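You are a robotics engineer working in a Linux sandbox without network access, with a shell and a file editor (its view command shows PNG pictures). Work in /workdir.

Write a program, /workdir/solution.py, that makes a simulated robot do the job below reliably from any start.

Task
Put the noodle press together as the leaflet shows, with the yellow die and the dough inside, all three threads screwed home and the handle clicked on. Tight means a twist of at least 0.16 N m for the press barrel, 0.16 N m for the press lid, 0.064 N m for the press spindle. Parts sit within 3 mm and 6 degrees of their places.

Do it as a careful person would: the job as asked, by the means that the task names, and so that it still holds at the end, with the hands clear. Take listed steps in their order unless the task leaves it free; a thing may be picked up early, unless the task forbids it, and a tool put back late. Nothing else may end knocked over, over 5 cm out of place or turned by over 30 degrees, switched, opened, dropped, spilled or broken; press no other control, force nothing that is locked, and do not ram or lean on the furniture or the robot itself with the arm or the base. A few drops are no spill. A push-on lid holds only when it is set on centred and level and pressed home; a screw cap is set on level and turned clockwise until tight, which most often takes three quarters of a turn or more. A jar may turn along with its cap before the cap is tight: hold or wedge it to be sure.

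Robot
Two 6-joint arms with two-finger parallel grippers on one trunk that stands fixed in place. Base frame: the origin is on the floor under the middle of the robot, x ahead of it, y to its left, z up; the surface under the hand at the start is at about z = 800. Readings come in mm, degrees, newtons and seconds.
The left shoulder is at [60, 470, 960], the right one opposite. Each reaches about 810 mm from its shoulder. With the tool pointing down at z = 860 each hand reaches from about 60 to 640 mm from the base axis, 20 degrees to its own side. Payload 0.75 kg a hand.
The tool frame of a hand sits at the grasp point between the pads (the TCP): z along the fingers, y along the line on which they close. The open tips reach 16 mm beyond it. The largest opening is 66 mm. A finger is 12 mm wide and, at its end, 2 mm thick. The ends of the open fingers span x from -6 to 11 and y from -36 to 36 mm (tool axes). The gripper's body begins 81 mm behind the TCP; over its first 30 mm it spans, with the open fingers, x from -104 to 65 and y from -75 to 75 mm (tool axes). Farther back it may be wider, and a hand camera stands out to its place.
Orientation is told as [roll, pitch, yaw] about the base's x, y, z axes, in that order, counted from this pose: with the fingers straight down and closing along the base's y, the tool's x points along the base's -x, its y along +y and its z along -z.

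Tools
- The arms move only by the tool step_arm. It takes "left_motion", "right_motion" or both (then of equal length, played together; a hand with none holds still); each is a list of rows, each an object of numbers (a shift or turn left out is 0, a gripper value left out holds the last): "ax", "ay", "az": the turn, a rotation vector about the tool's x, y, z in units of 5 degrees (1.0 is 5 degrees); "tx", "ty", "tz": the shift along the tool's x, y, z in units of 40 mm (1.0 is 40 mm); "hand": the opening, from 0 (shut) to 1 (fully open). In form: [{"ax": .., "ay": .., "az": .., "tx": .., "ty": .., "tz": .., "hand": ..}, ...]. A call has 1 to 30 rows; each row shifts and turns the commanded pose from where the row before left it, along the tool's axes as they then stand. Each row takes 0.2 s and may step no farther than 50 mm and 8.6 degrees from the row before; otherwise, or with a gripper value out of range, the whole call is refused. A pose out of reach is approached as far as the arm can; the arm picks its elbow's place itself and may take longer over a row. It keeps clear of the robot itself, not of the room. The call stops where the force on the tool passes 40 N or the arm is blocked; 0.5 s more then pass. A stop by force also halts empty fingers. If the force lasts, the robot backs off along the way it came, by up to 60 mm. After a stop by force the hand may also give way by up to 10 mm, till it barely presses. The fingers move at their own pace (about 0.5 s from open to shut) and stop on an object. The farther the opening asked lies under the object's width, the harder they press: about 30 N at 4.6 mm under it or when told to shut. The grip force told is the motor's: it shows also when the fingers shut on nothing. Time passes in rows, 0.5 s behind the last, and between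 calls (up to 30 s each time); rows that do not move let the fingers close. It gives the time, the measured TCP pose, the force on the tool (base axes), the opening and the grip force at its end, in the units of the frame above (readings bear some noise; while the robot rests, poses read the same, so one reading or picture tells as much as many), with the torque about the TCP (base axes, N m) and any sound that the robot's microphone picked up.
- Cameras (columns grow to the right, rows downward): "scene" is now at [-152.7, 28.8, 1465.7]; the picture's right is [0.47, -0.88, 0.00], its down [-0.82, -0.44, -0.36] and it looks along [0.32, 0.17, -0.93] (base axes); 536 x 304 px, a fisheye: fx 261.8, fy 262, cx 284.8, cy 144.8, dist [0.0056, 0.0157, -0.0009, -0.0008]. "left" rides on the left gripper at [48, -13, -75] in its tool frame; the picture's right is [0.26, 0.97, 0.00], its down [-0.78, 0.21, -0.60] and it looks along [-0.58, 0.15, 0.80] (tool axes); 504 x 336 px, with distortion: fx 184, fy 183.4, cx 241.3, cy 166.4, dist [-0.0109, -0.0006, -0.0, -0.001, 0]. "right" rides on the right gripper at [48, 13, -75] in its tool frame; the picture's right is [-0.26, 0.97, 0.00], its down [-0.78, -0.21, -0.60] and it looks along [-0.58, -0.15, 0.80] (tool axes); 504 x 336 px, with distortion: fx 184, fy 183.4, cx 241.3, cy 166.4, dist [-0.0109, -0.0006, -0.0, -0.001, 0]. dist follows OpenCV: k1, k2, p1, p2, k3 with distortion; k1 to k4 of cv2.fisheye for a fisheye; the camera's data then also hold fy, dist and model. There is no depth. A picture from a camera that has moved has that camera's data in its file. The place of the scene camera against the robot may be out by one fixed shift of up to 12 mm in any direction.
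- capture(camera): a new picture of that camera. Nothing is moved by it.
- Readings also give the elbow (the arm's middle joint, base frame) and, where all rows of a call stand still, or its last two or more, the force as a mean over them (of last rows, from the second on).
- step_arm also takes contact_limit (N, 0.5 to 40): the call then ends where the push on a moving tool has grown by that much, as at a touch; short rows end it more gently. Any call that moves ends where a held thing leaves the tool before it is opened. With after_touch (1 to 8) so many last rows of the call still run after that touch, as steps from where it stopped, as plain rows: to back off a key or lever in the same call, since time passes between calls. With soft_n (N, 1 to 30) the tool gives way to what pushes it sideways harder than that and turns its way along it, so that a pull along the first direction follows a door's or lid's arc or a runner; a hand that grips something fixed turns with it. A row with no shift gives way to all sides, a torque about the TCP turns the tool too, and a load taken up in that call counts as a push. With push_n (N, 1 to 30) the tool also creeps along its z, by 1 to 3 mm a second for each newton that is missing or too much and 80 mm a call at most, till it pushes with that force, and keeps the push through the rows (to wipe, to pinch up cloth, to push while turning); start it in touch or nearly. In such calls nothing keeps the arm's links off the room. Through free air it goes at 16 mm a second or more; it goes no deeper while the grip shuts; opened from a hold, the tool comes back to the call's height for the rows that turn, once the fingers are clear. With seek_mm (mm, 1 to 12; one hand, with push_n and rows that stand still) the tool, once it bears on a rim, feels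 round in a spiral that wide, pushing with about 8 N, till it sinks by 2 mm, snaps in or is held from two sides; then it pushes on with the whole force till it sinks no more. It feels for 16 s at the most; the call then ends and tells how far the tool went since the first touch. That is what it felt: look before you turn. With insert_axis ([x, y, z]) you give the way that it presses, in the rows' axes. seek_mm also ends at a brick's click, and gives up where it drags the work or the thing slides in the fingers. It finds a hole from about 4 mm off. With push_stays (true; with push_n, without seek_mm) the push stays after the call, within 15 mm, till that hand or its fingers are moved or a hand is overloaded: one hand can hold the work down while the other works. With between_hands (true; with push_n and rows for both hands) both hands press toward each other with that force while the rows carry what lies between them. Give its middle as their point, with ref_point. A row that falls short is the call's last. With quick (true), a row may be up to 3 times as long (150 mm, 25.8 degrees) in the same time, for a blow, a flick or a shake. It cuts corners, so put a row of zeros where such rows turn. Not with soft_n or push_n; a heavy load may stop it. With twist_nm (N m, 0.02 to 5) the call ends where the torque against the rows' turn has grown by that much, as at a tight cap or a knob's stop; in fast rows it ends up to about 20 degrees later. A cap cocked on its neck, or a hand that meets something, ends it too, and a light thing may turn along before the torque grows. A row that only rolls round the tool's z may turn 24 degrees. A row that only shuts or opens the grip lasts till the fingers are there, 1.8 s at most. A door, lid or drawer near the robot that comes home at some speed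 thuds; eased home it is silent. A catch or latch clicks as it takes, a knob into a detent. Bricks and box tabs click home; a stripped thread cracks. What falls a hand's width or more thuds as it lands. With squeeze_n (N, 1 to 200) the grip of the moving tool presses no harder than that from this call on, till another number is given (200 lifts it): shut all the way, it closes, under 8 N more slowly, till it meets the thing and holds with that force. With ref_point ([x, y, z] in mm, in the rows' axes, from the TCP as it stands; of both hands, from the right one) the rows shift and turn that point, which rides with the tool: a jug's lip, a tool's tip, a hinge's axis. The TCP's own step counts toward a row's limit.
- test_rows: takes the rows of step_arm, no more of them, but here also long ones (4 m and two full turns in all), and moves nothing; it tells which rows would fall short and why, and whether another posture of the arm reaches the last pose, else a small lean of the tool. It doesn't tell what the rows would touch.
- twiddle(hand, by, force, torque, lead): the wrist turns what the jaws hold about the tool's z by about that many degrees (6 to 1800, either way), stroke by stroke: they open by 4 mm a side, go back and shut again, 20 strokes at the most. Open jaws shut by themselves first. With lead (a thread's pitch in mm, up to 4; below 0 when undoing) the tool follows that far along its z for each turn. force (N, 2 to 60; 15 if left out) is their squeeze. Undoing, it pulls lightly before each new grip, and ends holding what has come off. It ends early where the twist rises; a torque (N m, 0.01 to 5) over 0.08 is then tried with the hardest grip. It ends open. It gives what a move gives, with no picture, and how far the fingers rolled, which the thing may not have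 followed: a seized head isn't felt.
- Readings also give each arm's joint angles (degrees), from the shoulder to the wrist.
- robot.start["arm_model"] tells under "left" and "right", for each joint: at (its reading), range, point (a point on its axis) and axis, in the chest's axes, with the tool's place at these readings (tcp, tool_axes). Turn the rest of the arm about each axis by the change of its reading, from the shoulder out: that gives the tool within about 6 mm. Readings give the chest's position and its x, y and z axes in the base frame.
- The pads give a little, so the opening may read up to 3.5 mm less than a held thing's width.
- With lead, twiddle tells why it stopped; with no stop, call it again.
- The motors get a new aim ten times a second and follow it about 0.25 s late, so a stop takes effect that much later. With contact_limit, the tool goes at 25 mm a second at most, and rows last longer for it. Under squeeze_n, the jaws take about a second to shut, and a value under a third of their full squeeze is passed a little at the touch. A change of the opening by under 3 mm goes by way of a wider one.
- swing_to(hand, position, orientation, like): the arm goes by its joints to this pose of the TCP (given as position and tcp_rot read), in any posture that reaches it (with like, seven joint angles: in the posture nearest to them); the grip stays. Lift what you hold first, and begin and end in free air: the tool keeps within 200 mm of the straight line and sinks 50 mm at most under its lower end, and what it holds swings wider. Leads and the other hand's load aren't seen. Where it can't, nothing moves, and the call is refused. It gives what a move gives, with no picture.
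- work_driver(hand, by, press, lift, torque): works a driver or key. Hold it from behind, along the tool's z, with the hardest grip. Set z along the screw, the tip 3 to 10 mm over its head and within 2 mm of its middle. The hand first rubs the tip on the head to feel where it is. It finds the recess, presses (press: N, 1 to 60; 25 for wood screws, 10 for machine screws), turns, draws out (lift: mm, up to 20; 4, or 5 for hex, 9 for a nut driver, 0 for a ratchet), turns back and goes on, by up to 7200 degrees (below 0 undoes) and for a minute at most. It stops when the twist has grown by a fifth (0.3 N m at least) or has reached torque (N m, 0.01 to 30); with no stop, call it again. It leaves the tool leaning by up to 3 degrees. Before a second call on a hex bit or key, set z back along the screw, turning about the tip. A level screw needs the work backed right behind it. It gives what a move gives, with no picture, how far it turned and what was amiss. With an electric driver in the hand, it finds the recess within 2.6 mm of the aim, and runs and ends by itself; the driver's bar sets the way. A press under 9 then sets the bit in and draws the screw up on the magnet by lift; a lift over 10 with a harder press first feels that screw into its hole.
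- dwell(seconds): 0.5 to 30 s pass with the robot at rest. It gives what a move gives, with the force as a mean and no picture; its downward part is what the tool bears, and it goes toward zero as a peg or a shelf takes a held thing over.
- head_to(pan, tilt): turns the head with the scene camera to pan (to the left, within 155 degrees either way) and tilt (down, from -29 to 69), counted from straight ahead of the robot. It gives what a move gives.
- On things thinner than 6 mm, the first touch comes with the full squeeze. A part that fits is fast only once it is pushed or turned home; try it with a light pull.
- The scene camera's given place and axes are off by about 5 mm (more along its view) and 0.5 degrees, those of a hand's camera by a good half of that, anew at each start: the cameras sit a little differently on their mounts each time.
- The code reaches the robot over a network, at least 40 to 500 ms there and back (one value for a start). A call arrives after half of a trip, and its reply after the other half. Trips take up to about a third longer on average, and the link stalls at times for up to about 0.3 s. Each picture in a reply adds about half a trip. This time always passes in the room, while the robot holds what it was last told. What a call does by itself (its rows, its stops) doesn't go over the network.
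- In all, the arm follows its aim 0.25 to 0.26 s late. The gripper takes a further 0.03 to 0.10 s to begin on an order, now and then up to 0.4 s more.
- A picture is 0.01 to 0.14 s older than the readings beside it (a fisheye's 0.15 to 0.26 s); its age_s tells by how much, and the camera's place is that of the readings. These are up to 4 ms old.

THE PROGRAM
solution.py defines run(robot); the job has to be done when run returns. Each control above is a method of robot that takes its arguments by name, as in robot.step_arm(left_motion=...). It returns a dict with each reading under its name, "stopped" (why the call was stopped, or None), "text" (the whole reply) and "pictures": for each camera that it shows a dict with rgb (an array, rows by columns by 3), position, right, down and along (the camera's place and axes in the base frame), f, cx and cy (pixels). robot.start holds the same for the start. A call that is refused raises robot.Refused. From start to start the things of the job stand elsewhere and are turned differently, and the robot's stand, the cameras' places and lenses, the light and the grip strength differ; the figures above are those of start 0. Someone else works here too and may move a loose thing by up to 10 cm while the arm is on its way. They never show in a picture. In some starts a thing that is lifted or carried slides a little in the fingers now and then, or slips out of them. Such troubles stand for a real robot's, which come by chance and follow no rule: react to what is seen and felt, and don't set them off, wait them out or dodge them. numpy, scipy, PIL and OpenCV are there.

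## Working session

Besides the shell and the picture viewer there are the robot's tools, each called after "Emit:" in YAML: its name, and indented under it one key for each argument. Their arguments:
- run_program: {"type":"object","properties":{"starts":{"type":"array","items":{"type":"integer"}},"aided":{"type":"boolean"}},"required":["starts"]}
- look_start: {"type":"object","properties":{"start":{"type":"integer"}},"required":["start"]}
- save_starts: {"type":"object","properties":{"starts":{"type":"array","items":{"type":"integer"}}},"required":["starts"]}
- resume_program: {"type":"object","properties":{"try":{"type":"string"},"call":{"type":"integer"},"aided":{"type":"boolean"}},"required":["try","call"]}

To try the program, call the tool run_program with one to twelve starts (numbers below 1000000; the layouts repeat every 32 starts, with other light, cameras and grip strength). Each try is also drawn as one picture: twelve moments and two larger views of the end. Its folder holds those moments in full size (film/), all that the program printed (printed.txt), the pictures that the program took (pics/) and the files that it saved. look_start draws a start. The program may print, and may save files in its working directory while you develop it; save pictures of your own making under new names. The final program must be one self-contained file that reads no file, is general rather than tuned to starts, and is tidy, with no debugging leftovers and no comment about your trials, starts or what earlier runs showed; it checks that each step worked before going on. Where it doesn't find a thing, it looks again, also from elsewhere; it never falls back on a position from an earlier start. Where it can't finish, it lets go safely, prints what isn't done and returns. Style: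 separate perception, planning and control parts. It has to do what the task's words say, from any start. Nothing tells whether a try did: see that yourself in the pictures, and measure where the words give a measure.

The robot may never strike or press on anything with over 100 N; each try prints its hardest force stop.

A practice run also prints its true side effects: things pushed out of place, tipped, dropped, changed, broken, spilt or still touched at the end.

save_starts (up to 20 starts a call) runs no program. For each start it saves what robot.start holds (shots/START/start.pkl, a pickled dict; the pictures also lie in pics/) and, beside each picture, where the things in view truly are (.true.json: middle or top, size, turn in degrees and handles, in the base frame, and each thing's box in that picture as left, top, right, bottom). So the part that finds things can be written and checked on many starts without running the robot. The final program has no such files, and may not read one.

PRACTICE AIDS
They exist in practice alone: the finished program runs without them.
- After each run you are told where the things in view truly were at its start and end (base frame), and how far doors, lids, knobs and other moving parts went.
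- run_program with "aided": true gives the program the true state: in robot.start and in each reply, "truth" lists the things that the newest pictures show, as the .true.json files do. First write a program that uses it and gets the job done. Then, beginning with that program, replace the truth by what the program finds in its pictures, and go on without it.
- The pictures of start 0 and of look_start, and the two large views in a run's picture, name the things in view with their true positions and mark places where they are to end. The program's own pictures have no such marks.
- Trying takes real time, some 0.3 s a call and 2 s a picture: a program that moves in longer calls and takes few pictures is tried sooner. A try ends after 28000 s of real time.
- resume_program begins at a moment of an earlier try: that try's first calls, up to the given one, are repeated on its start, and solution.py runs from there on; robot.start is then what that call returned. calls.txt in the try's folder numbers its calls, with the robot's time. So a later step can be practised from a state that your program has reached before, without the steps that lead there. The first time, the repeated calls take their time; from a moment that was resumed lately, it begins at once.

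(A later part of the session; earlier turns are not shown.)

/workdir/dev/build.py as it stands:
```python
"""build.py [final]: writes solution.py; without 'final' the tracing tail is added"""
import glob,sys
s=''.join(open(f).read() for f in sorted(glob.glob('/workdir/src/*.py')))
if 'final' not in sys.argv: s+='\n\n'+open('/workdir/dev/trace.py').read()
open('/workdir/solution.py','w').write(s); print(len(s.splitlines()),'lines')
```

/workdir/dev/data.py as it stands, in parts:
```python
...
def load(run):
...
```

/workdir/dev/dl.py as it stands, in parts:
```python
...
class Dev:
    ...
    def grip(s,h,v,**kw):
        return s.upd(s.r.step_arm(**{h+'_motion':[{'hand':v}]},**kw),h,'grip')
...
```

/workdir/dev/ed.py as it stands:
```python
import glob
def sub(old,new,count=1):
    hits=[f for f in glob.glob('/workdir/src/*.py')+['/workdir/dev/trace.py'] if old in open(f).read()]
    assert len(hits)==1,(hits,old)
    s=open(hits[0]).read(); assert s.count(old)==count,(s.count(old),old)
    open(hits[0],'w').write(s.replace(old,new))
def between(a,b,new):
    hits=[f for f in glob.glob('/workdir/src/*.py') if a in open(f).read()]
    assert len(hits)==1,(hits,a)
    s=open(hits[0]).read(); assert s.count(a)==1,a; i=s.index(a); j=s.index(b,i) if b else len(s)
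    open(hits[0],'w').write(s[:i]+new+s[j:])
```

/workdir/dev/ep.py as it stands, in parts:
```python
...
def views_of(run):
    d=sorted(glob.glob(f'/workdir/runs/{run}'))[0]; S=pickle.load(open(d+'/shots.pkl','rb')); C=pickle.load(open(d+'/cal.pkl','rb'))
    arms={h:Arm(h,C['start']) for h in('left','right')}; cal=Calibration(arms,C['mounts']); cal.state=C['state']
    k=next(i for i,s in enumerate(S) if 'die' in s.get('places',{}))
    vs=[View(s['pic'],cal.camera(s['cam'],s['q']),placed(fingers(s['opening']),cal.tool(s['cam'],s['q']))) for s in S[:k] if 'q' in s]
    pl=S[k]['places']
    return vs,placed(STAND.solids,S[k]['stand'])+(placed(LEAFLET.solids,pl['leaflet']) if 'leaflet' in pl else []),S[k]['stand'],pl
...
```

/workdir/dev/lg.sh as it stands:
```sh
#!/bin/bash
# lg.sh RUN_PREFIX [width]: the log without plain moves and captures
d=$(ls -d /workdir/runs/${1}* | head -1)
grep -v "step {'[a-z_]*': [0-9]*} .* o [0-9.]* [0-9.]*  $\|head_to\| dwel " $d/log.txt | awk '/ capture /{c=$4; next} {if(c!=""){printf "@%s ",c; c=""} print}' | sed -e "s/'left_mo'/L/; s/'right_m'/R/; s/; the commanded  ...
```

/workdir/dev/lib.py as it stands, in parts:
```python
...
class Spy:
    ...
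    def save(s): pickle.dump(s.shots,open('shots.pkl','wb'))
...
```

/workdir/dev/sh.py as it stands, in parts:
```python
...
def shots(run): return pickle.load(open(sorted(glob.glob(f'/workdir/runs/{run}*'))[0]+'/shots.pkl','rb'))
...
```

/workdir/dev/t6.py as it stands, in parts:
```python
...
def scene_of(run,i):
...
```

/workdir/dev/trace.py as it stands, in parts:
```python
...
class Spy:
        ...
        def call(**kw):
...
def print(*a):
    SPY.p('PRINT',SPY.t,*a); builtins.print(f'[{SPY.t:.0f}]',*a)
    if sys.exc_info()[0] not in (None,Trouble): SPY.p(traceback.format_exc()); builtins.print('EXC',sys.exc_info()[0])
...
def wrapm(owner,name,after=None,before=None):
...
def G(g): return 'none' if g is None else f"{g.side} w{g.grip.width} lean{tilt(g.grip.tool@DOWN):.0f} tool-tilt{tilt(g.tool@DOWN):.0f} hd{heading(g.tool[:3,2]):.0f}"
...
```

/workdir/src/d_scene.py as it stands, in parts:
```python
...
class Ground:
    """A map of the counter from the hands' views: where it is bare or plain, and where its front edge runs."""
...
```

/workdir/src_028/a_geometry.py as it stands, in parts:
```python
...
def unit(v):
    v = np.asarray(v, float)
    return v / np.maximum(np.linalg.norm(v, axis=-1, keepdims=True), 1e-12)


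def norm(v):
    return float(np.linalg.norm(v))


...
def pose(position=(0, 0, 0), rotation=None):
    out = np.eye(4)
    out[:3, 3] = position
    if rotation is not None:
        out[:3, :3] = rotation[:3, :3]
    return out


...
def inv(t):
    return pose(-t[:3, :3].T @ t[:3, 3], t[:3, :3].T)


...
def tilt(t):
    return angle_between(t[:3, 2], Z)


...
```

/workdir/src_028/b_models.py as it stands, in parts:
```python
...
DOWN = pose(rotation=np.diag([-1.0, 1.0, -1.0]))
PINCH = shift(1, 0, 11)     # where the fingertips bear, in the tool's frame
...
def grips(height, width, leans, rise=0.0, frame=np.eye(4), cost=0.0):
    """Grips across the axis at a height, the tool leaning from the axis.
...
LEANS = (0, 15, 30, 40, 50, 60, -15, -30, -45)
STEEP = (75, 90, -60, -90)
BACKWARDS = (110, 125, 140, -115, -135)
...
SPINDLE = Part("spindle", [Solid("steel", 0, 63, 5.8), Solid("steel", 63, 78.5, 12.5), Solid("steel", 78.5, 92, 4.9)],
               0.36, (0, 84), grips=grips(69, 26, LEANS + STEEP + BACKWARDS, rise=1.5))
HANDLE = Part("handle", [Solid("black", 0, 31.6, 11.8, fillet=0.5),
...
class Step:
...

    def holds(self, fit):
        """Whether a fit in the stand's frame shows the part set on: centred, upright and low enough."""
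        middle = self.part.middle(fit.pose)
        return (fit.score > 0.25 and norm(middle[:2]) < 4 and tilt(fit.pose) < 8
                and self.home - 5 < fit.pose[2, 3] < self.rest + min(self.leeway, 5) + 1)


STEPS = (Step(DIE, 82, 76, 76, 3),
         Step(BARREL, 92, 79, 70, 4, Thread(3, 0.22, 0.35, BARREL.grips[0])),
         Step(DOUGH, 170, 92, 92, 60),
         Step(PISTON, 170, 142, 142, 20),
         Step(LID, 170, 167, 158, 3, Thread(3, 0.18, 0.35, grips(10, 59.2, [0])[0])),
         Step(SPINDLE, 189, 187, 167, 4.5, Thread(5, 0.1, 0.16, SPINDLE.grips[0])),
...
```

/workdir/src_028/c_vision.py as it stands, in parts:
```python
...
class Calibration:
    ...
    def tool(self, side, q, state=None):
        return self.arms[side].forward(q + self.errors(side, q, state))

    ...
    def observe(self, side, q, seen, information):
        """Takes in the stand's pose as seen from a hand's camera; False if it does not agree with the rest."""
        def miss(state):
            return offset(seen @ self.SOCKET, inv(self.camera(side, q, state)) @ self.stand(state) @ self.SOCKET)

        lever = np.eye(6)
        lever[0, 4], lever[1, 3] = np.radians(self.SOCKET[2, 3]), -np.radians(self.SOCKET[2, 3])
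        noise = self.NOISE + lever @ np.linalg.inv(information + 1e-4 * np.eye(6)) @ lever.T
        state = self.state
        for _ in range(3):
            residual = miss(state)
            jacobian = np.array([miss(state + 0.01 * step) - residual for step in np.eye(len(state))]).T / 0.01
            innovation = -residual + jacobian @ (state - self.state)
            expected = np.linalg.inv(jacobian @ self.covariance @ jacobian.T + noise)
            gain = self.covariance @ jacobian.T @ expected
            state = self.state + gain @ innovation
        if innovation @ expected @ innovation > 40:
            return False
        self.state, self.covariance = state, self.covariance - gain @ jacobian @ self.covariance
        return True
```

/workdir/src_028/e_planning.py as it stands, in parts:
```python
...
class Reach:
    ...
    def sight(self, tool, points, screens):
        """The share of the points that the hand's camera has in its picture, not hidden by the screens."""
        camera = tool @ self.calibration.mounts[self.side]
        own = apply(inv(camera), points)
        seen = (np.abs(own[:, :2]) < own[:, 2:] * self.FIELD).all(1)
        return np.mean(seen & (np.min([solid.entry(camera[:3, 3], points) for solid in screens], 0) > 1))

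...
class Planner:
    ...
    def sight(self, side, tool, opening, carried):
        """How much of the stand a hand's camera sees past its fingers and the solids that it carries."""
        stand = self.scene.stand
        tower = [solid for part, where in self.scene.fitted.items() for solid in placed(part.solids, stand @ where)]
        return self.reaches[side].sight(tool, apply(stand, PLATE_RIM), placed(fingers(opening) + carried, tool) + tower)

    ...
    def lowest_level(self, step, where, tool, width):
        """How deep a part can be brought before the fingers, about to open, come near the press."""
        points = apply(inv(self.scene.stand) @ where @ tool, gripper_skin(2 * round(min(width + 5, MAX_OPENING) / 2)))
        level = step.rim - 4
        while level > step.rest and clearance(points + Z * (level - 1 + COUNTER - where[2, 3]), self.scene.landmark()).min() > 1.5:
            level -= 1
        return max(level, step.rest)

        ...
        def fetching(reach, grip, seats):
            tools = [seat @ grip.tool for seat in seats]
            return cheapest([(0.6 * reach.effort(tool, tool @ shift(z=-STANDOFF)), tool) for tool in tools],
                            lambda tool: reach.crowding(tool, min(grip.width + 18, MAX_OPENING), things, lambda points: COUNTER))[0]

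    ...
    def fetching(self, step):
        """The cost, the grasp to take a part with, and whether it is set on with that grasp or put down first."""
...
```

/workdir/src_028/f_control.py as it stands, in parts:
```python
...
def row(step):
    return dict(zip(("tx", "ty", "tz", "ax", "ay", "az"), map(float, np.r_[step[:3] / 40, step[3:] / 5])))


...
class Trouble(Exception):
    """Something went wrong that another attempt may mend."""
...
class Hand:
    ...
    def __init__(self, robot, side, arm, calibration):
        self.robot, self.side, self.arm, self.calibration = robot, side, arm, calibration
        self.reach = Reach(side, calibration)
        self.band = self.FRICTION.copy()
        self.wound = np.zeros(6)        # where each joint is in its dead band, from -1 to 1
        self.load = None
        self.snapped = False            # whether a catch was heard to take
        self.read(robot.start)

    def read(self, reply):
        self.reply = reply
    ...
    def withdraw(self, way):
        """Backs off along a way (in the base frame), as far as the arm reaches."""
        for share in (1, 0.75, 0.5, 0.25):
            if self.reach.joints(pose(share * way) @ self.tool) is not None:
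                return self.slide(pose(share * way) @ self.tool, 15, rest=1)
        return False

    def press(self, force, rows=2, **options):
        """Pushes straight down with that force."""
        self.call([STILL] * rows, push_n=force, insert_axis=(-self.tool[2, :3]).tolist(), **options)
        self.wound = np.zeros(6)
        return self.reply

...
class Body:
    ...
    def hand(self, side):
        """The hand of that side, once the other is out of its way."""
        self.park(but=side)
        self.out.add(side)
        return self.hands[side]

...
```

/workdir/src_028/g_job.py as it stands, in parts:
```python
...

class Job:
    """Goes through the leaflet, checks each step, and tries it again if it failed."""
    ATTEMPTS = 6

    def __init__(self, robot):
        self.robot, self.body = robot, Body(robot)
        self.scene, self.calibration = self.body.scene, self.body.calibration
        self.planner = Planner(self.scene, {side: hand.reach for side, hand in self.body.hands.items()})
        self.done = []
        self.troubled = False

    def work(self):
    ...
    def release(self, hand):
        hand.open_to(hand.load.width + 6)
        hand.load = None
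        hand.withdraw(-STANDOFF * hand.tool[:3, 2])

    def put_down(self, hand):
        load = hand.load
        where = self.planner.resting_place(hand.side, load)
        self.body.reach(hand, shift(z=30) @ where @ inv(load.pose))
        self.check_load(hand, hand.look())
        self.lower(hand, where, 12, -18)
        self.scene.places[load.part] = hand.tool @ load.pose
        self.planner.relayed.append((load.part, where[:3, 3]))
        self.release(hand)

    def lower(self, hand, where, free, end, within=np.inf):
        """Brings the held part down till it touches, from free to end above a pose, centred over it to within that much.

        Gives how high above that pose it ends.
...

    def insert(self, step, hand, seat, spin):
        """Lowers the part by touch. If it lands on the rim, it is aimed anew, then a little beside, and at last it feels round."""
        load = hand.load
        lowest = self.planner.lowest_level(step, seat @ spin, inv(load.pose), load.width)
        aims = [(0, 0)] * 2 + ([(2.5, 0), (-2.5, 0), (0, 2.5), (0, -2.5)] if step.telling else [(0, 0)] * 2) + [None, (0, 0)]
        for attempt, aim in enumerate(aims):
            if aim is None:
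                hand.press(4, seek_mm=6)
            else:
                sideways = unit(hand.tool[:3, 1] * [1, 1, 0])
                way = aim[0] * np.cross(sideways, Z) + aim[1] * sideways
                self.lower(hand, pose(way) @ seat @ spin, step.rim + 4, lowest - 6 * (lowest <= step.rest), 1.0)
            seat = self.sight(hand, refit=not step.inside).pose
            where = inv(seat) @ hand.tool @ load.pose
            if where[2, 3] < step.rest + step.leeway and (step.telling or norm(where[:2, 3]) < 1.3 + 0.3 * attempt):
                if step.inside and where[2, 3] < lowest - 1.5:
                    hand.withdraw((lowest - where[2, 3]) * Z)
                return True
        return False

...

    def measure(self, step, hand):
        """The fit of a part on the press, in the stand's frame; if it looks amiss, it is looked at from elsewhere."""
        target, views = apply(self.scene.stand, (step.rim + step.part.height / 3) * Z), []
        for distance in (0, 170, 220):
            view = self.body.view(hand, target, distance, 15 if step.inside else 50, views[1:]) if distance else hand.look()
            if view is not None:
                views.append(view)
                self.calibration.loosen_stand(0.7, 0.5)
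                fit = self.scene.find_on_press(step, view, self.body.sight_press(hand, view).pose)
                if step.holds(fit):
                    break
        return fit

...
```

```bash
cd /workdir; python3 - <<'EOF'
import sys; sys.path.insert(0,'/workdir/dev')
from ed import *
sub('''        self.snapped = False            # whether a catch was heard to take
        self.read(robot.start)
''','''        self.snapped = False            # whether a catch was heard to take
        self.read(robot.start)
        self.touch = self.q             # the readings at which it last bore on something
''')
sub('''            return False
        self.call([row(np.r_[-way @ start[:3, :3], 0, 0, 0])])
''','''            return False
        self.touch = self.q
        self.call([row(np.r_[-way @ start[:3, :3], 0, 0, 0])])
''')
sub('''        self.lower(hand, where, 12, -18)
        self.scene.places[load.part] = hand.tool @ load.pose
        self.planner.relayed.append((load.part, where[:3, 3]))
        self.release(hand)
''','''        self.planner.relayed.append((load.part, where[:3, 3]))
        if self.lower(hand, where, 12, -26) < -18:
            raise Trouble("there is nothing to put it down on")
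        self.scene.places[load.part] = hand.tool @ load.pose
        self.release(hand)
''')
between('''    def insert(self, step, hand, seat, spin):''','''    def measure(self, step, hand):''','''    def probe(self, step, hand, target, aim, end):
        """Lowers the part by touch, aimed ahead of and beside a pose; gives the press's pose and the part's on it."""
        sideways = unit(hand.tool[:3, 1] * [1, 1, 0])
        self.lower(hand, pose(aim[0] * np.cross(sideways, Z) + aim[1] * sideways) @ target, step.rim + 4, end, 0.9)
        return self.seen_on(step, hand)

    def seen_on(self, step, hand):
        seat = self.sight(hand, refit=not step.inside).pose
        return seat, inv(seat) @ hand.tool @ hand.load.pose

    def insert(self, step, hand, seat, spin):
        """If the part lands on the rim, it is aimed anew, then a little beside, and at last it feels round."""
        lowest = self.planner.lowest_level(step, seat @ spin, inv(hand.load.pose), hand.load.width)
        for attempt, aim in enumerate([(0, 0)] * 2 + (2.5 * CROSS if step.telling else 0 * CROSS[:2]).tolist() + [None, (0, 0)]):
            if aim is None:
                hand.press(4, seek_mm=6)
                seat, where = self.seen_on(step, hand)
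            else:
                seat, where = self.probe(step, hand, seat @ spin, aim, lowest - 6 * (lowest <= step.rest))
            if step.has_gone_on(where, attempt):
                if step.inside and where[2, 3] < lowest - 1.5:
                    hand.withdraw((lowest - where[2, 3]) * Z)
                return True
        return False

    def find_hole(self, step, hand, seat, spin):
        """For a part that goes in too little to see it: it has to get lower than on the rim, which is felt first."""
        def level(q):
            return (self.calibration.tool(hand.side, q) @ PINCH)[2, 3]

        on_rim = None
        for aim in [(0, 8)] + [(0, 0)] * 3 + (1.6 * CROSS).tolist() + [(0, 0)] * 2:
            seat, where = self.probe(step, hand, seat @ spin, aim, step.rest - 7)
            if on_rim is None or level(hand.touch) > level(on_rim) - 1.6:
                on_rim = hand.touch
            elif norm(where[:2, 3]) < 2:
                return True
        return False

''')
sub('''    def holds(self, fit):''','''    def has_gone_on(self, where, attempt):
        """Whether a part in the hand may be let go at that pose on the press; the fingers may keep it from going all the way."""
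        centred = norm(where[:2, 3]) < 1.3 + 0.3 * attempt * (not self.telling)
        if where[2, 3] < self.rest + self.leeway:
            return self.telling or centred
        return attempt > 1 and centred and not self.inside and where[2, 3] < self.rim - 0.7

    def holds(self, fit):''')
sub('''               0.36, (0, 84), grips=grips(69, 26, LEANS + STEEP + BACKWARDS, rise=1.5))''',
'''               0.36, (0, 84), grips=grips(69, 26, (0, 7, 50, 60, -15, -30, -45) + STEEP + BACKWARDS, rise=1.5)
               + grips(69, 26, (15, 30, 40), rise=1.5, cost=3))     # with these the collar hides the foot from the camera''')
sub('''    """Goes through the leaflet, checks each step, and tries it again if it failed."""
    ATTEMPTS = 6
''','''    """Goes through the leaflet, checks each step, and tries it again if it failed."""
    ATTEMPTS = 6
''')
sub('''class Job:''','''CROSS = np.array([(1, 0), (-1, 0), (0, 1), (0, -1)])


class Job:''')
EOF
sed -n 60,110p dev/trace.py | cut -c1-260
```

```text
        keep('pick',solids,r.pose,views[-1]); return f"pick n{len(views)} s{r.score:.2f} sh{r.share:.2f} d{offset(a[0],r.pose)}"
import sys
g_=globals()
wrapm(Hand,'look',_look)
wrapm(g_,'examine',_ex)
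wrapm(g_,'refine',_refine)
wrapm(g_,'refit_held',lambda r,v,part,tool,held,*a:(keep('held',part.solids,tool@r.pose,v),f"{part.name} s{r.score:.2f} sh{r.share:.2f} d{offset(held,r.pose)} {PS(part,tool@r.pose)} {TR(part)}")[1])
wrapm(g_,'find_large',lambda r,v,part,*a:f"{part.name} s{r.score:.2f} {r.pose[:3,3]} y{heading(r.pose[:3,0]):.0f}")
wrapm(Scene,'find',lambda r,s,part,*v:f"{part.name} s{r.score:.2f} {PS(part,r.pose)} {TR(part)}")
wrapm(Scene,'find_press',lambda r,s,v,c:(keep('press',s.landmark(),r.pose,v),f"s{r.score:.2f} sh{r.share:.2f} d{offset(s.stand@shift(z=80),r.pose@shift(z=80))} at{s.stand[:2,3]} y{heading(s.stand[:3,0]):.1f} {TR(STAND)}")[1])
wrapm(Scene,'find_on_press',lambda r,s,step,v,seat:(keep('on',step.part.solids,seat@r.pose,v),f"{step.part.name} s{r.score:.2f} sh{r.share:.2f} {r.pose[:3,3]} t{tilt(r.pose):.1f} {TR(step.part)}")[1])
wrapm(Calibration,'observe',lambda r,*a:None if r else 'REJECTED')
wrapm(Ground,'__init__',lambda r,s,*a:f"edge {s.edge}")
wrapm(Reach,'route',lambda r,*a,**k:'NO ROUTE' if r is None else f'{len(r)}' if len(r)>1 else None)
wrapm(Planner,'direct',lambda r,*a:f"{r[0]:.2f} {G(r[1])}")
wrapm(Planner,'relay',lambda r,*a:f"{r[0]:.2f} {G(r[1])}")
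wrapm(Planner,'resting_place',lambda r,p,s,l:PS(l.part,r))
wrapm(Planner,'turning',lambda r,*a:None if r and tilt(r.tool@DOWN)<1 else G(r))
wrapm(Planner,'dragging',lambda r,s,g:None if s.site_cost(s.scene.stand[:3,3])<1 else f"now {s.site_cost(s.scene.stand[:3,3]):.2f} "+('stay' if r is None else f"by {r[1]} {s.site_cost(s.scene.stand[:3,3]+r[1]):.2f} {G(r[0])}"))
wrapm(Planner,'lowest_level',lambda r,*a:f"{r}")
wrapm(Hand,'bears',lambda r,h,w:f'{r} z{h.tool[2,3]:.1f}',before=None)
wrapm(Hand,'approach',lambda r,h,goal,*a:f"{r} {offset(goal,h.tool)}")
wrapm(Job,'lower',lambda r,j,h,w,free,end,*a:f"{r:.1f} (to {end:.0f}) rel{(inv(w)@h.tool@h.load.pose)[:3,3]}")
wrapm(Job,'sight',lambda r,j,h,*a,**k:('' if r.score else 'UNSEEN ')+f"rel{(inv(r.pose)@h.tool@h.load.pose)[:3,3]} t{tilt(inv(r.pose)@h.tool@h.load.pose):.1f}" if h.load else None if r.score else 'UNSEEN')
wrapm(Scene,'track',lambda r,s,part,v,w:"LOST" if r is None else (keep('track',part.solids,r,v),f"{part.name} d{(r-w)[:3,3]} {TR(part)}")[1])
for n_ in ('carry_out','set_on','screw','click'): wrapm(Job,n_,before=lambda j,step,*a:f"{step.part.name} t={SPY.t} cpu={time.process_time():.0f}")
for n_ in ('put_down','recover','release'): wrapm(Job,n_,before=lambda *a:'')
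_init=Job.__init__
def _init2(j,robot): _init(j,robot); SPY.job=j
Job.__init__=_init2
_run=run
def run(robot):
    global SPY
    SPY=Spy(robot)
    try: _run(SPY)
    except Enough: builtins.print('cut short')
    except Exception: SPY.p(traceback.format_exc()); raise
    finally:
        SPY.p('END t',SPY.t,'cpu',time.process_time())
        for s in SPY.shots: s['fits']=[(n,[dict(so.__dict__) for so in sol],w) for n,sol,w in s['fits']]
        pickle.dump(SPY.shots,open('shots.pkl','wb'))
        if SPY.job:
            c=SPY.job.calibration; pickle.dump(dict(state=c.state,cov=c.covariance,mounts=c.mounts,truth=SPY.truth,start={k:v for k,v in robot.start.items() if k!='pictures'},ground=SPY.job.scene.ground and SPY.job.scene.ground.__dict__),open('cal.pkl','wb'))
```

```bash
cd /workdir/dev; python3 build.py >/dev/null; cat > t7.py <<'EOF'
from ep import *
for d in sorted(glob.glob('/workdir/runs/02[78]_*')):
    run=d.split('/')[-1]; vs,scr,stand,pl_=views_of(run)
    print(run,Ground(vs,scr,stand).edge,round(pl_['leaflet'][0,3]-340),end=' ')
    sc,pl,S=scene_of(run,0) if 0 else (None,None,pickle.load(open(d+'/shots.pkl','rb')))
    k=[i for i,s in enumerate(S) if 'lid' in s.get('fast',[]) and 'spindle' in s.get('places',{})]
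    if not k: print(); continue
    import t6; t6.shots=lambda r:S
    sc,pl,S=t6.scene_of(run,k[0]); c,g,direct=pl.fetching(STEPS[5])
    t=g and g.grip.tool
    print(f'{c:.1f}',G(g),g and round(tilt(t@DOWN)*np.sign(t[2,0])),direct,sc.places[SPINDLE][:2,3].round())
EOF
OMP_NUM_THREADS=1 python3 t7.py
```

```text
027_start0 192.0 179 0.2 left w26 lean0 tool-tilt0 hd84 0 True [227. 174.]
027_start14 344.0 336 2.6 left w26 lean60 tool-tilt60 hd-37 60 True [ 496. -128.]
027_start22 252.0 253 17.2 right w26 lean125 tool-tilt42 hd67 -125 False [532. -28.]
027_start4 292.0 283 0.1 left w26 lean7 tool-tilt7 hd12 -7 True [323.  23.]
028_start1 300.0 300 
028_start10 192.0 189 1.0 left w26 lean30 tool-tilt30 hd-42 30 True [363. -88.]
028_start11 192.0 191 1.7 right w26 lean30 tool-tilt30 hd-154 30 True [ 361. -206.]
028_start14 340.0 332 2.4 left w26 lean60 tool-tilt60 hd-27 60 True [ 496. -129.]
028_start15 236.0 234 2.7 right w26 lean60 tool-tilt60 hd119 60 True [ 488. -165.]
028_start16 192.0 193 0.0 left w26 lean0 tool-tilt0 hd61 0 True [231. 118.]
028_start2 248.0 243 0.2 left w26 lean7 tool-tilt7 hd-66 -7 True [258. -67.]
028_start22 252.0 252 16.4 right w26 lean125 tool-tilt42 hd67 -125 False [531. -27.]
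028_start25 344.0 337 0.1 left w26 lean7 tool-tilt7 hd-64 -7 True [365. -10.]
028_start5 352.0 349 
028_start7 292.0 285 0.4 left w26 lean7 tool-tilt7 hd-36 -7 True [541. 175.]
028_start8 192.0 182 2.3 right w26 lean30 tool-tilt30 hd-86 30 True [ 423. -216.]
```

```bash
cd /workdir; python3 - <<'EOF'
import sys; sys.path.insert(0,'/workdir/dev')
from ed import *
sub('''grips(69, 26, (0, 7, 50, 60, -15, -30, -45) + STEEP + BACKWARDS, rise=1.5)
               + grips(69, 26, (15, 30, 40), rise=1.5, cost=3))''','''grips(69, 26, (0, 15, 30, -7, -50, 45, 60) + STEEP + BACKWARDS, rise=1.5)
               + grips(69, 26, (-15, -30, -40), rise=1.5, cost=3))''')
sub('''wrapm(Job,'lower',lambda r,j,h,w,free,end,*a:f"{r:.1f} (to {end:.0f}) rel{(inv(w)@h.tool@h.load.pose)[:3,3]}")''',
'''wrapm(Job,'lower',lambda r,j,h,w,free,end,*a:f"{r:.1f} (to {end:.0f}) miss{(h.tool@h.load.pose-w)[:2,3]} touch{(j.calibration.tool(h.side,h.touch)@PINCH)[:3,3]}")''')
EOF
cd dev; python3 build.py >/dev/null; sed -i 's/print(run,Ground(vs,scr,stand).edge.*$/print(run,end=" ")/; s/vs,scr,stand,pl_=views_of(run)/pass/; s/np.sign(t\[2,0\])/-np.sign(t[2,0])/' t7.py; OMP_NUM_THREADS=1 python3 t7.py; W=160 ./s 028_start7 'it does not sit right' 'END' 40;  W=160 ./s 028_start10 '> set_on barrel' '> screw' 60
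```

```text
027_start0 0.2 left w26 lean0 tool-tilt0 hd84 0 True [227. 174.]
027_start14 2.4 left w26 lean50 tool-tilt50 hd-37 -50 True [ 496. -128.]
027_start22 17.7 right w26 lean125 tool-tilt42 hd67 125 False [532. -28.]
027_start4 0.4 left w26 lean0 tool-tilt0 hd18 0 True [323.  23.]
028_start1 
028_start10 2.3 left w26 lean15 tool-tilt15 hd-57 15 True [363. -88.]
028_start11 2.3 left w26 lean50 tool-tilt50 hd-49 -50 True [ 361. -206.]
028_start14 2.2 left w26 lean50 tool-tilt50 hd-42 -50 True [ 496. -129.]
028_start15 2.7 right w26 lean60 tool-tilt60 hd119 -60 True [ 488. -165.]
028_start16 0.0 left w26 lean0 tool-tilt0 hd61 0 True [231. 118.]
028_start2 0.8 left w26 lean7 tool-tilt7 hd-51 -7 True [258. -67.]
028_start22 16.7 right w26 lean125 tool-tilt42 hd67 125 False [531. -27.]
028_start25 0.8 left w26 lean7 tool-tilt7 hd-34 -7 True [365. -10.]
028_start5 
028_start7 1.0 left w26 lean15 tool-tilt15 hd-36 15 True [541. 175.]
028_start8 2.6 right w26 lean60 tool-tilt60 hd-71 -60 True [ 423. -216.]
PRINT 971.6 spindle: it does not sit right on the press
> carry_out spindle t=976
@104 examine spindle r60 s0.12 [356.9 147.2 975.3] t79 T[410 -42 815] t94 y41 z-6
@113 find spindle s0.36 [408.8 -46.8 816] t91 T[410 -42 815] t94 y41 z-6
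__init__ edge 192
@115 examine spindle r60 s0.58 [408.4 -47.1 812.8] t92 T[410 -42 815] t94 y41 z-6
direct inf none
relay 19.19 right w26 lean115 tool-tilt23 hd137
@124 find spindle s0.36 [408.4 -47 816.4] t90 T[410 -42 815] t94 y41 z-6
__init__ edge 192
@126 examine spindle r60 s0.56 [408.2 -47.1 813.2] t93 T[410 -42 815] t94 y41 z-6
direct inf none
relay 18.85 right w26 lean115 tool-tilt22 hd137
@127 refine pick n1 s0.57 sh1.00 d[-3.3 -2.1 1.8 -0.7 0.6 0] 
refine pick n3 s0.61 sh1.00 d[1.2 0.3 0 0.3 -1.3 -0] 
approach False [-0.7 -1 -8.3 0.4 0.2 0.9] 
PRINT 1170.3 spindle: the fingers met something on the way to it
> carry_out spindle t=1173.8
@129 examine spindle r60 s0.44 [406 -46 814.1] t93 T[410 -43 815] t94 y43 z-6
direct inf none
relay inf none
@138 find spindle s0.38 [407.9 -47.8 814.8] t91 T[410 -43 815] t94 y43 z-6
__init__ edge 192 
@140 examine spindle r60 s0.63 [407.8 -47.5 812.8] t92 T[410 -43 815] t94 y43 z-6
direct inf none
relay inf none
PRINT 1255.4 spindle: there is no way to grasp it
> carry_out spindle t=1264.8
@142 examine spindle r60 s0.41 [407.6 -47.4 812.3] t89 T[410 -43 815] t94 y43 z-6
direct inf none
relay inf none
@151 find spindle s0.39 [408.1 -47.5 815] t91 T[410 -43 815] t94 y43 z-6
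__init__ edge 292 
@153 examine spindle r60 s0.58 [407.7 -47.5 813] t93 T[410 -43 815] t94 y43 z-6
direct inf none
relay inf none
PRINT 1342.3 spindle: there is no way to grasp it
PRINT 1357 Not done: spindle handle
END t 1357 404.719483726
> set_on barrel t=245.7
@33 refit_held barrel s0.51 sh1.00 d[10.5 0.5 5.2 1.1 -6.7 -0.3] [270.4 111.8 979.9] t8 T[272 108 986] t16 y-85 z128
find_press s0.75 sh0.39 d[-1.7 0.5 -1.2 0.2 -1.4 0]
sight rel[-81.6 1.2 131.1] t8.3
@34 refit_held barrel s0.54 sh1.00 d[1.7 -0.1 0.2 -0.2 -1.2 0] [351.1 111.3 962] t1 T[352 107 968] t8 y-86 z113
find_large stand s0.11 [282.1 42.4 800.5] y-12
find_press s0.38 sh0.22 d[-1.9 -1.4 1.6 1 -0.4 0.9]
sight UNSEEN rel[1 -4.3 111.8] t1.1
@35 refit_held barrel s0.52 sh1.00 d[0.3 -0.1 0 0 -0.2 -0] [345.2 115.3 951.5] t0 T[347 111 957] t7 y-86 z103
find_large stand s0.47 [348 114.2 799.9] y7
find_press s0.64 sh0.23 d[-0.4 -0.8 -1.5 -0.4 0.1 0.2]
sight rel[-3.2 1.4 102.4] t0.3
lowest_level 79 
lower 89.9 (to 73) rel[-1.9 2 89.9] 
@36 refit_held barrel s0.51 sh1.00 d[-0.2 0 0.1 0 0.1 0] [349.9 114.1 939.1] t1 T[351 110 945] t7 y-86 z91
find_large stand s0.50 [348.3 113.6 798.7] y7
find_press s0.67 sh0.25 d[0.6 0 -1.3 -0.5 0.4 -0.1]
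sight rel[1.7 -0.8 90] t0.9
lower 90.5 (to 73) rel[-0.4 0.2 90.5] 
@37 refit_held barrel s0.52 sh1.00 d[0 0.1 0 0.1 0.1 0.1] [348.9 115.4 939.7] t1 T[350 111 945] t8 y-86 z91
find_large stand s0.49 [348.7 114.2 799.3] y7
find_press s0.67 sh0.26 d[0.3 0.1 -1.3 -0.7 0.1 -0.1]
sight rel[0 0.1 90.6] t0.4
lower 90.6 (to 73) rel[-0.1 0.5 90.6] 
@38 refit_held barrel s0.51 sh1.00 d[-0.6 0 0 0 0.5 0] [346 113.3 939.9] t1 T[347 109 945] t6 y-86 z91
find_large stand s0.48 [348.5 114.1 799.7] y7
find_press s0.68 sh0.27 d[0.1 0 -0.4 -0.5 0.1 -0.1]
sight rel[-1.8 -1.2 90.1] t1
lower 90.2 (to 73) rel[-2.3 -1.5 90.2] 
@39 refit_held barrel s0.52 sh1.00 d[-0.5 0 0 0 0.4 0] [350.1 118.3 939.6] t2 T[351 114 944] t6 y-85 z91
find_large stand s0.52 [348.3 114.7 799.6] y7
find_press s0.69 sh0.26 d[0.6 0.1 -1.1 -0.4 0.6 -0.1]
sight rel[2.8 4.2 90.3] t1.9
lower 91.1 (to 73) rel[-1.2 -0.7 91.1] 
@40 refit_held barrel s0.51 sh1.00 d[0 0.2 0 0.1 0.1 0.1] [350.1 114.7 940.3] t1 T[351 110 945] t8 y-86 z91
find_large stand s0.47 [348.5 114.4 799.8] y7
find_press s0.63 sh0.26 d[-0.1 0 -0.7 -0.6 0 -0.1]
sight rel[1.5 -0.9 90.7] t0.4
lower 90.8 (to 73) rel[-0.1 0.5 90.8] 
@41 refit_held barrel s0.51 sh1.00 d[-0.2 0.1 0 0 0.2 0] [346.4 117.5 940.2] t1 T[347 113 945] t8 y-86 z91
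find_large stand s0.49 [348.6 114.5 799.8] y7
find_press s0.65 sh0.28 d[0.2 0.3 -0.5 -0.6 0 -0.1]
sight rel[-1.5 1.8 90.4] t0.8
@42 refit_held barrel s0.48 sh1.00 d[-9.3 0.3 2.8 0.2 11.4 -0.2] [344.1 113.2 939.1] t11 T[346 109 941] t3 y-86 z89
find_press s0.80 sh0.27 d[-1 0 -0.9 0.5 -1.6 -0.1]
sight rel[5 1.9 89.5] t9.6
lower 95.4 (to 73) rel[1.8 -0.3 95.4] 
@43 refit_held barrel s0.53 sh1.00 d[2.2 -2.6 0.8 -2.9 -0.1 -0.1] [342.6 112.6 946.5] t3 T[346 110 948] t2 y-86 z97
find_press s0.84 sh0.34 d[-0.6 -0.1 0.9 0.4 -0.9 0.1]
sight rel[-5.8 0.9 95.5] t3
PRINT 365 barrel: it does not go on
> carry_out barrel t=369.5
> set_on barrel t=369.5
> put_down 
resting_place [360 32 850.1] t0
@44 refit_held barrel s0.65 sh1.00 d[5.4 -0.2 1.4 -0.4 -3 0.1] [359.4 28.7 879.6] t3 T[364 29 880] t2 y-2 z29 
lower -1.1 (to -18) rel[-1.3 1.8 -1.1] 
PRINT 395.5 barrel: it cannot be set on the way it is held
> carry_out barrel t=399.3
@46 examine barrel r60 s0.76 [363.9 30 850.1] t0 T[368 30 850] t0 y-13 z0
```

```bash
cd /workdir/dev; OMP_NUM_THREADS=1 python3 sh.py 028_start10 32 33 36 44 >/dev/null; cp m.png /tmp/a.png; OMP_NUM_THREADS=1 python3 sh.py 028_start7 127 128 ; python3 -c "
from PIL import Image; import numpy as np
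Image.fromarray(np.vstack([np.array(Image.open('/tmp/a.png')),np.array(Image.open('m.png'))])).save('m.png')"; W=170 ./s 028_start10 '> carry_out barrel' '> set_on' 20
```

```text
> carry_out barrel t=201.4
@30 examine barrel r60 s0.74 [371.1 -281.9 849.5] t1 T[371 -284 850] t0 y115 z0
direct 2.08 right w51.2 lean45 tool-tilt45 hd-122
@31 refine pick n1 s0.63 sh1.00 d[-9.7 2.3 -10.7 2.3 -1 0] 
refine pick n3 s0.41 sh1.00 d[-0.3 -0.3 0 -0.2 0.2 0] 
approach True [0.4 0 -0.2 0 0 0] 
@32 refit_held barrel s0.43 sh1.00 d[-15.3 -0.2 5.8 0 14.4 -0.1] [365.7 -294.9 891.6] t14 T[372 -284 899] t0 y114 z49
> set_on barrel t=245.7
> carry_out barrel t=369.5
> set_on barrel t=369.5
> carry_out barrel t=399.3
@46 examine barrel r60 s0.76 [363.9 30 850.1] t0 T[368 30 850] t0 y-13 z0
direct 0.04 left w51.2 lean0 tool-tilt0 hd69
@47 refine pick n1 s0.80 sh1.00 d[-0.3 -0.9 0.3 -0.7 -0.2 -0] 
refine pick n3 s0.77 sh1.00 d[-0.1 0.2 0 0.2 0.1 -0] 
approach True [0.6 1 0.7 -0.2 0.2 -0.2] 
@48 refit_held barrel s0.79 sh0.98 d[1.5 -0.9 -0.4 -0.7 0 0] [363.4 31.5 896.9] t1 T[368 31 897] t1 y-12 z47 
> set_on barrel t=441.3
```

View /workdir/dev/m.png

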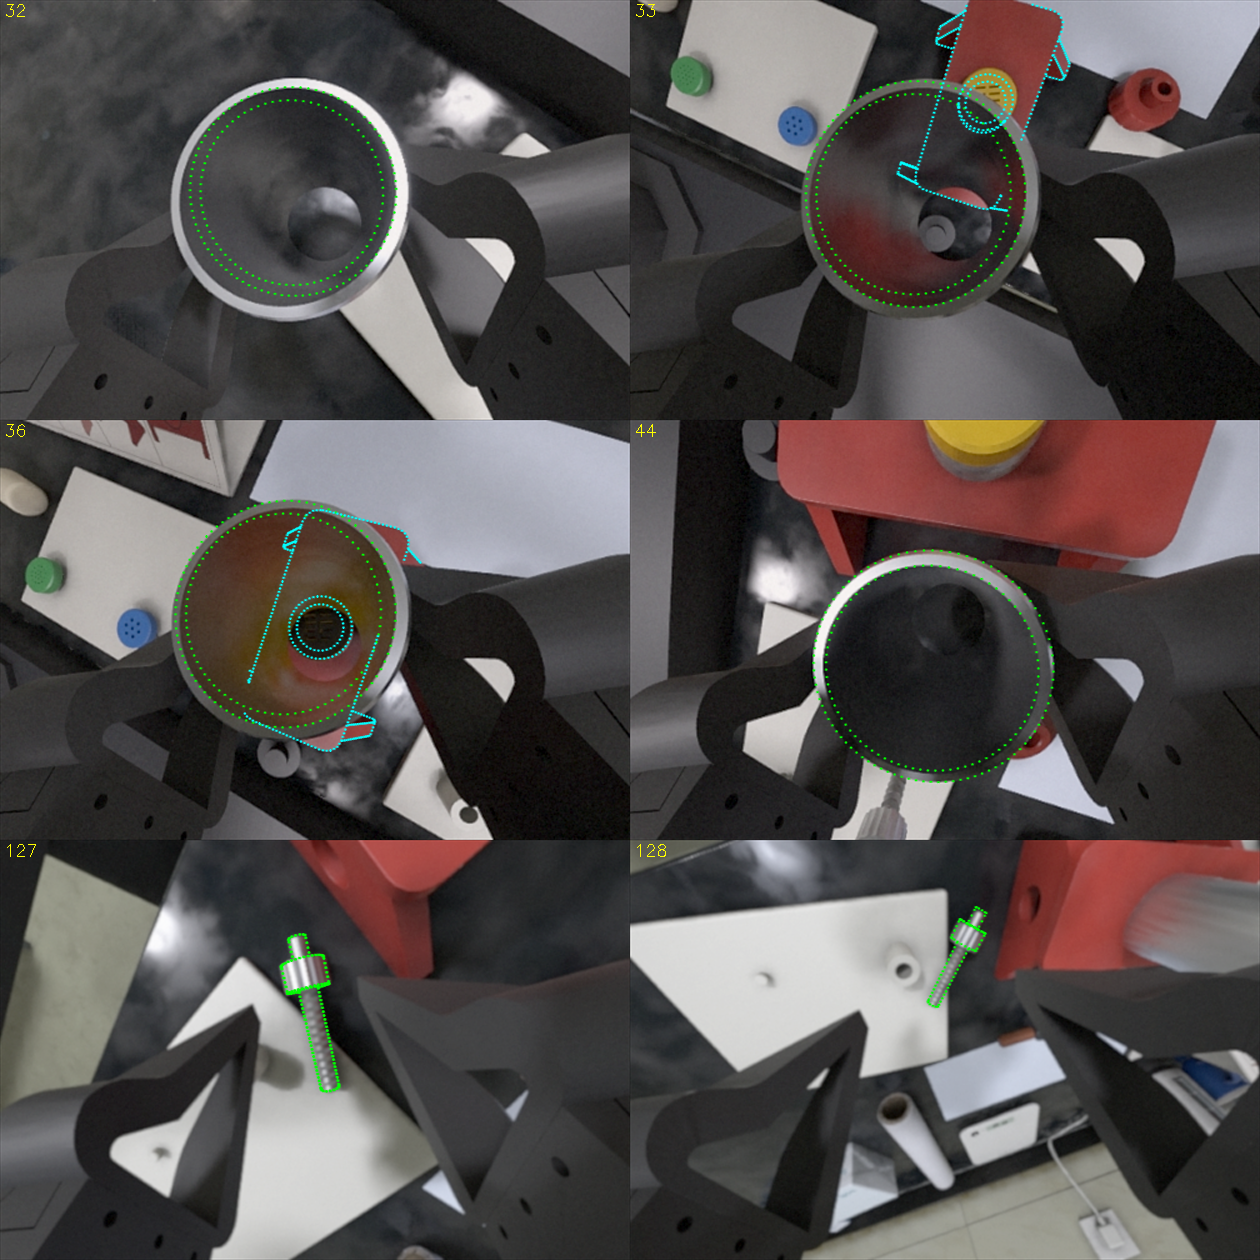

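```bash
cd /workdir/dev; for r in 8 22 14; do ./lg.sh 028_start$r 200 | grep -B9 'fingers met something' | cut -c1-200; echo; done; W=150 ./s 028_start16 '> screw spindle' '> carry_out handle' 40
```

```text
route 3 
@31 refine pick n1 s0.66 sh1.00 d[3.8 0.9 -3.8 -1.1 1.6 -0] 
refine pick n3 s0.69 sh1.00 d[-0.8 -1.2 2.3 0.1 -1.4 -0.1] 
 #87 253 step {L: 6 contact: 6} [363.8 -74 913.3] [-1 -15.6 -68.1] F [-4.4 6.8 -1.9] T [-0.08 -0.02 0] o 65.9 0.1 STOP4: touch
bears False z905.3 
 #89 255.5 step {L: 2 contact: 6} [368 -78.9 905.3] [-0.5 -16.4 -68.1] F [-0.6 1.3 0.2] T [0.06 0.06 0] o 65.9 0 
 #90 257 step {L: 5 contact: 6} [367.4 -77.9 906.4] [-0.6 -15.6 -68.2] F [-4.2 6.4 0.6] T [-0.12 0.04 0] o 65.9 0.1 STOP3: touch
bears True z911.3 
approach False [-5.5 0.4 -19.6 -0.2 -0.2 0.1] 
PRINT 259.4 barrel: the fingers met something on the way to it

turning left w51.2 lean2 tool-tilt2 hd-50 
route 3 
@45 find_press s0.84 sh0.37 d[-0.2 -0.3 1.2 -0.3 -0.1 0.1] at[419.8 35.6] y87.6 T[412 39 841] t0 y-92 z0 
@46 find_press s0.86 sh0.26 d[2 0 -0.7 -0.3 1.7 0] at[420.1 35.8] y87.6 T[412 39 841] t0 y-92 z0 
 #161 425.9 step {L: 7 contact: 6} [414.7 48.6 988.7] [-0.3 0 73.7] F [0.6 0.1 -0.4] T [-0.1 -0.06 -0.01] o 66 0.1 STOP2: touch
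bears False z982.7 
 #163 429.4 step {L: 4 contact: 6} [413.9 48.4 983.8] [-0.3 0.2 74.1] F [-4.6 5.7 -1.5] T [-0.05 -0.07 0.03] o 66 0 STOP3: touch
bears True z985.3 
approach False [-0.9 1.2 -22.1 0.4 0.1 -0.2] 
PRINT 431.9 barrel: the fingers met something on the way to it

@113 track spindle d[-0.1 -0.2 0.6] T[418 114 1019] t0 y84 z173 
 #535 1034.1 step {L: 30 twist_n: 0.1} [418.3 109.6 1050] [-0.6 3.4 -168] F [0.5 0.7 -5.6] T [-0.03 -0.07 0.04] o 25 33.5 
@114 track spindle d[0.1 0.1 -0.4] T[418 114 1015] t0 y-167 z169 
 #541 1049.2 step {L: 30 twist_n: 0.1} [415.4 107.7 1047.8] [3 1.9 -101.6] F [-2.7 2.8 -0.6] T [0 -0.14 0] o 24.5 33 STOP23: the torque grew by the amount asked
@115 find_press s0.77 sh0.68 d[-1.2 2.1 1.1 0.3 -0.1 -1.4] at[417.1 115.4] y87.1 T[416 113 841] t0 y-95 z0 
 #548 1063.5 step {L: 8 contact: 6} [415.4 107.1 1059.1] [-3 -1.8 82.3] F [0.7 -0.4 -0.4] T [0.02 0.01 0.03] o 44.4 0 
 #549 1065.2 step {L: 3 contact: 6} [416.6 106 1044.2] [-2.5 -2.3 82.2] F [4.4 -4.7 2.2] T [0.09 0.07 -0.02] o 44.4 0.2 STOP3: touch
bears True z1037.8 
approach False [0.8 -1.8 10.1 -0.5 -0.5 0.1] 
PRINT 1067 spindle: the fingers met something on the way to it
--
approach True [-1.2 -0.3 0.7 -0.1 0.2 -0] 
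@117 track spindle d[1.3 -0.2 -0] T[416 113 1013] t0 y8 z167 
 #567 1085.4 step {L: 30 twist_n: 0.1} [415.3 105.3 1050] [-3 -1.8 80.4] F [-2.4 3.4 -5.9] T [-0.17 -0.29 -0.14] o 24.5 33.4 STOP2: the torque grew by the amount asked
@118 find_press s0.81 sh0.67 d[-0.2 -0.1 0.6 0 0 -0.1] at[414.9 114.5] y85.8 T[416 113 841] t0 y-95 z0 
 #574 1094.2 step {L: 6 contact: 6} [416.5 106.3 1056] [-3.1 -1.8 82.4] F [5.3 -7 3.8] T [0.08 0.11 0.02] o 44.4 0 
 #575 1095.3 step {L: 2 contact: 6} [414.3 108.5 1050.4] [-3.1 -1.8 82.2] F [5.6 -5.9 1.4] T [0.08 0.11 -0.03] o 44.4 0.1 
 #576 1097.5 step {L: 2 contact: 6} [415.2 108 1044.2] [-2.6 -2.2 82.5] F [-3.8 3.7 -2.6] T [-0.09 -0.1 -0.02] o 44.4 0 STOP2: touch
bears True z1038 
approach False [0.4 -1.2 9.7 -1.4 -1.1 -0.2] 
PRINT 1099.6 spindle: the fingers met something on the way to it

> screw spindle t=724
@95 find_press s0.79 sh0.81 d[-0.1 0 0.6 0 -0.1 0.1]
approach True [-0.4 0.4 -1.2 0.1 0 0.2] 
@96 track spindle d[0.5 0.5 1] T[361 156 1033] t0 y-130 z187 
@97 track spindle d[-0.1 -0.4 0.8] T[361 156 1030] t0 y-22 z184 
@98 track spindle d[0.4 0.1 -0.2] T[361 156 1027] t0 y86 z181 
@99 track spindle d[-0.2 -0.1 0.1] T[361 156 1023] t0 y-165 z177 
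@100 track spindle d[-0.2 0.2 0.2] T[361 156 1020] t0 y-57 z174 
@101 track spindle d[0.2 -0.1 -0.4] T[361 156 1016] t0 y55 z170 
@102 find_press s0.78 sh0.82 d[0.3 0.3 0.5 0 0 -0.3]
approach True [-0.3 0.8 1.3 0 0 -0.1] 
@103 track spindle d[0.4 0.5 -1.3] T[361 156 1013] t0 y172 z167 
@104 find_press s0.78 sh0.77 d[0.1 0.1 0.7 -0.1 -0.2 0]
find_on_press spindle s0.71 sh0.85 [0.2 0.4 169.9] t0.8 T[361 156 1013] t0 y170 z167 
PRINT 839.4 spindle: it binds before it is home
> carry_out spindle t=843.6
> screw spindle t=843.6
@105 find_press s0.77 sh0.83 d[-0.3 -0.1 0.4 -0.1 0 0]
approach True [-0.3 0 -0.4 0 -0.1 0.3] 
@106 track spindle d[0.7 0.3 -1.5] T[361 156 1013] t0 y170 z167 
@107 find_press s0.76 sh0.80 d[0.3 0.3 0.3 -0.1 -0.1 -0.1]
approach True [0 -0.3 -0.9 0.1 0.2 -0.3] 
@108 track spindle d[0.2 0.7 -1.9] T[361 156 1013] t0 y174 z167 
@109 find_press s0.76 sh0.78 d[0.1 -0.4 0.6 -0.1 0 0.2]
find_on_press spindle s0.72 sh0.85 [0.5 -0.2 168.2] t0.6 T[361 156 1013] t0 y170 z167 
> carry_out handle t=879.3
```

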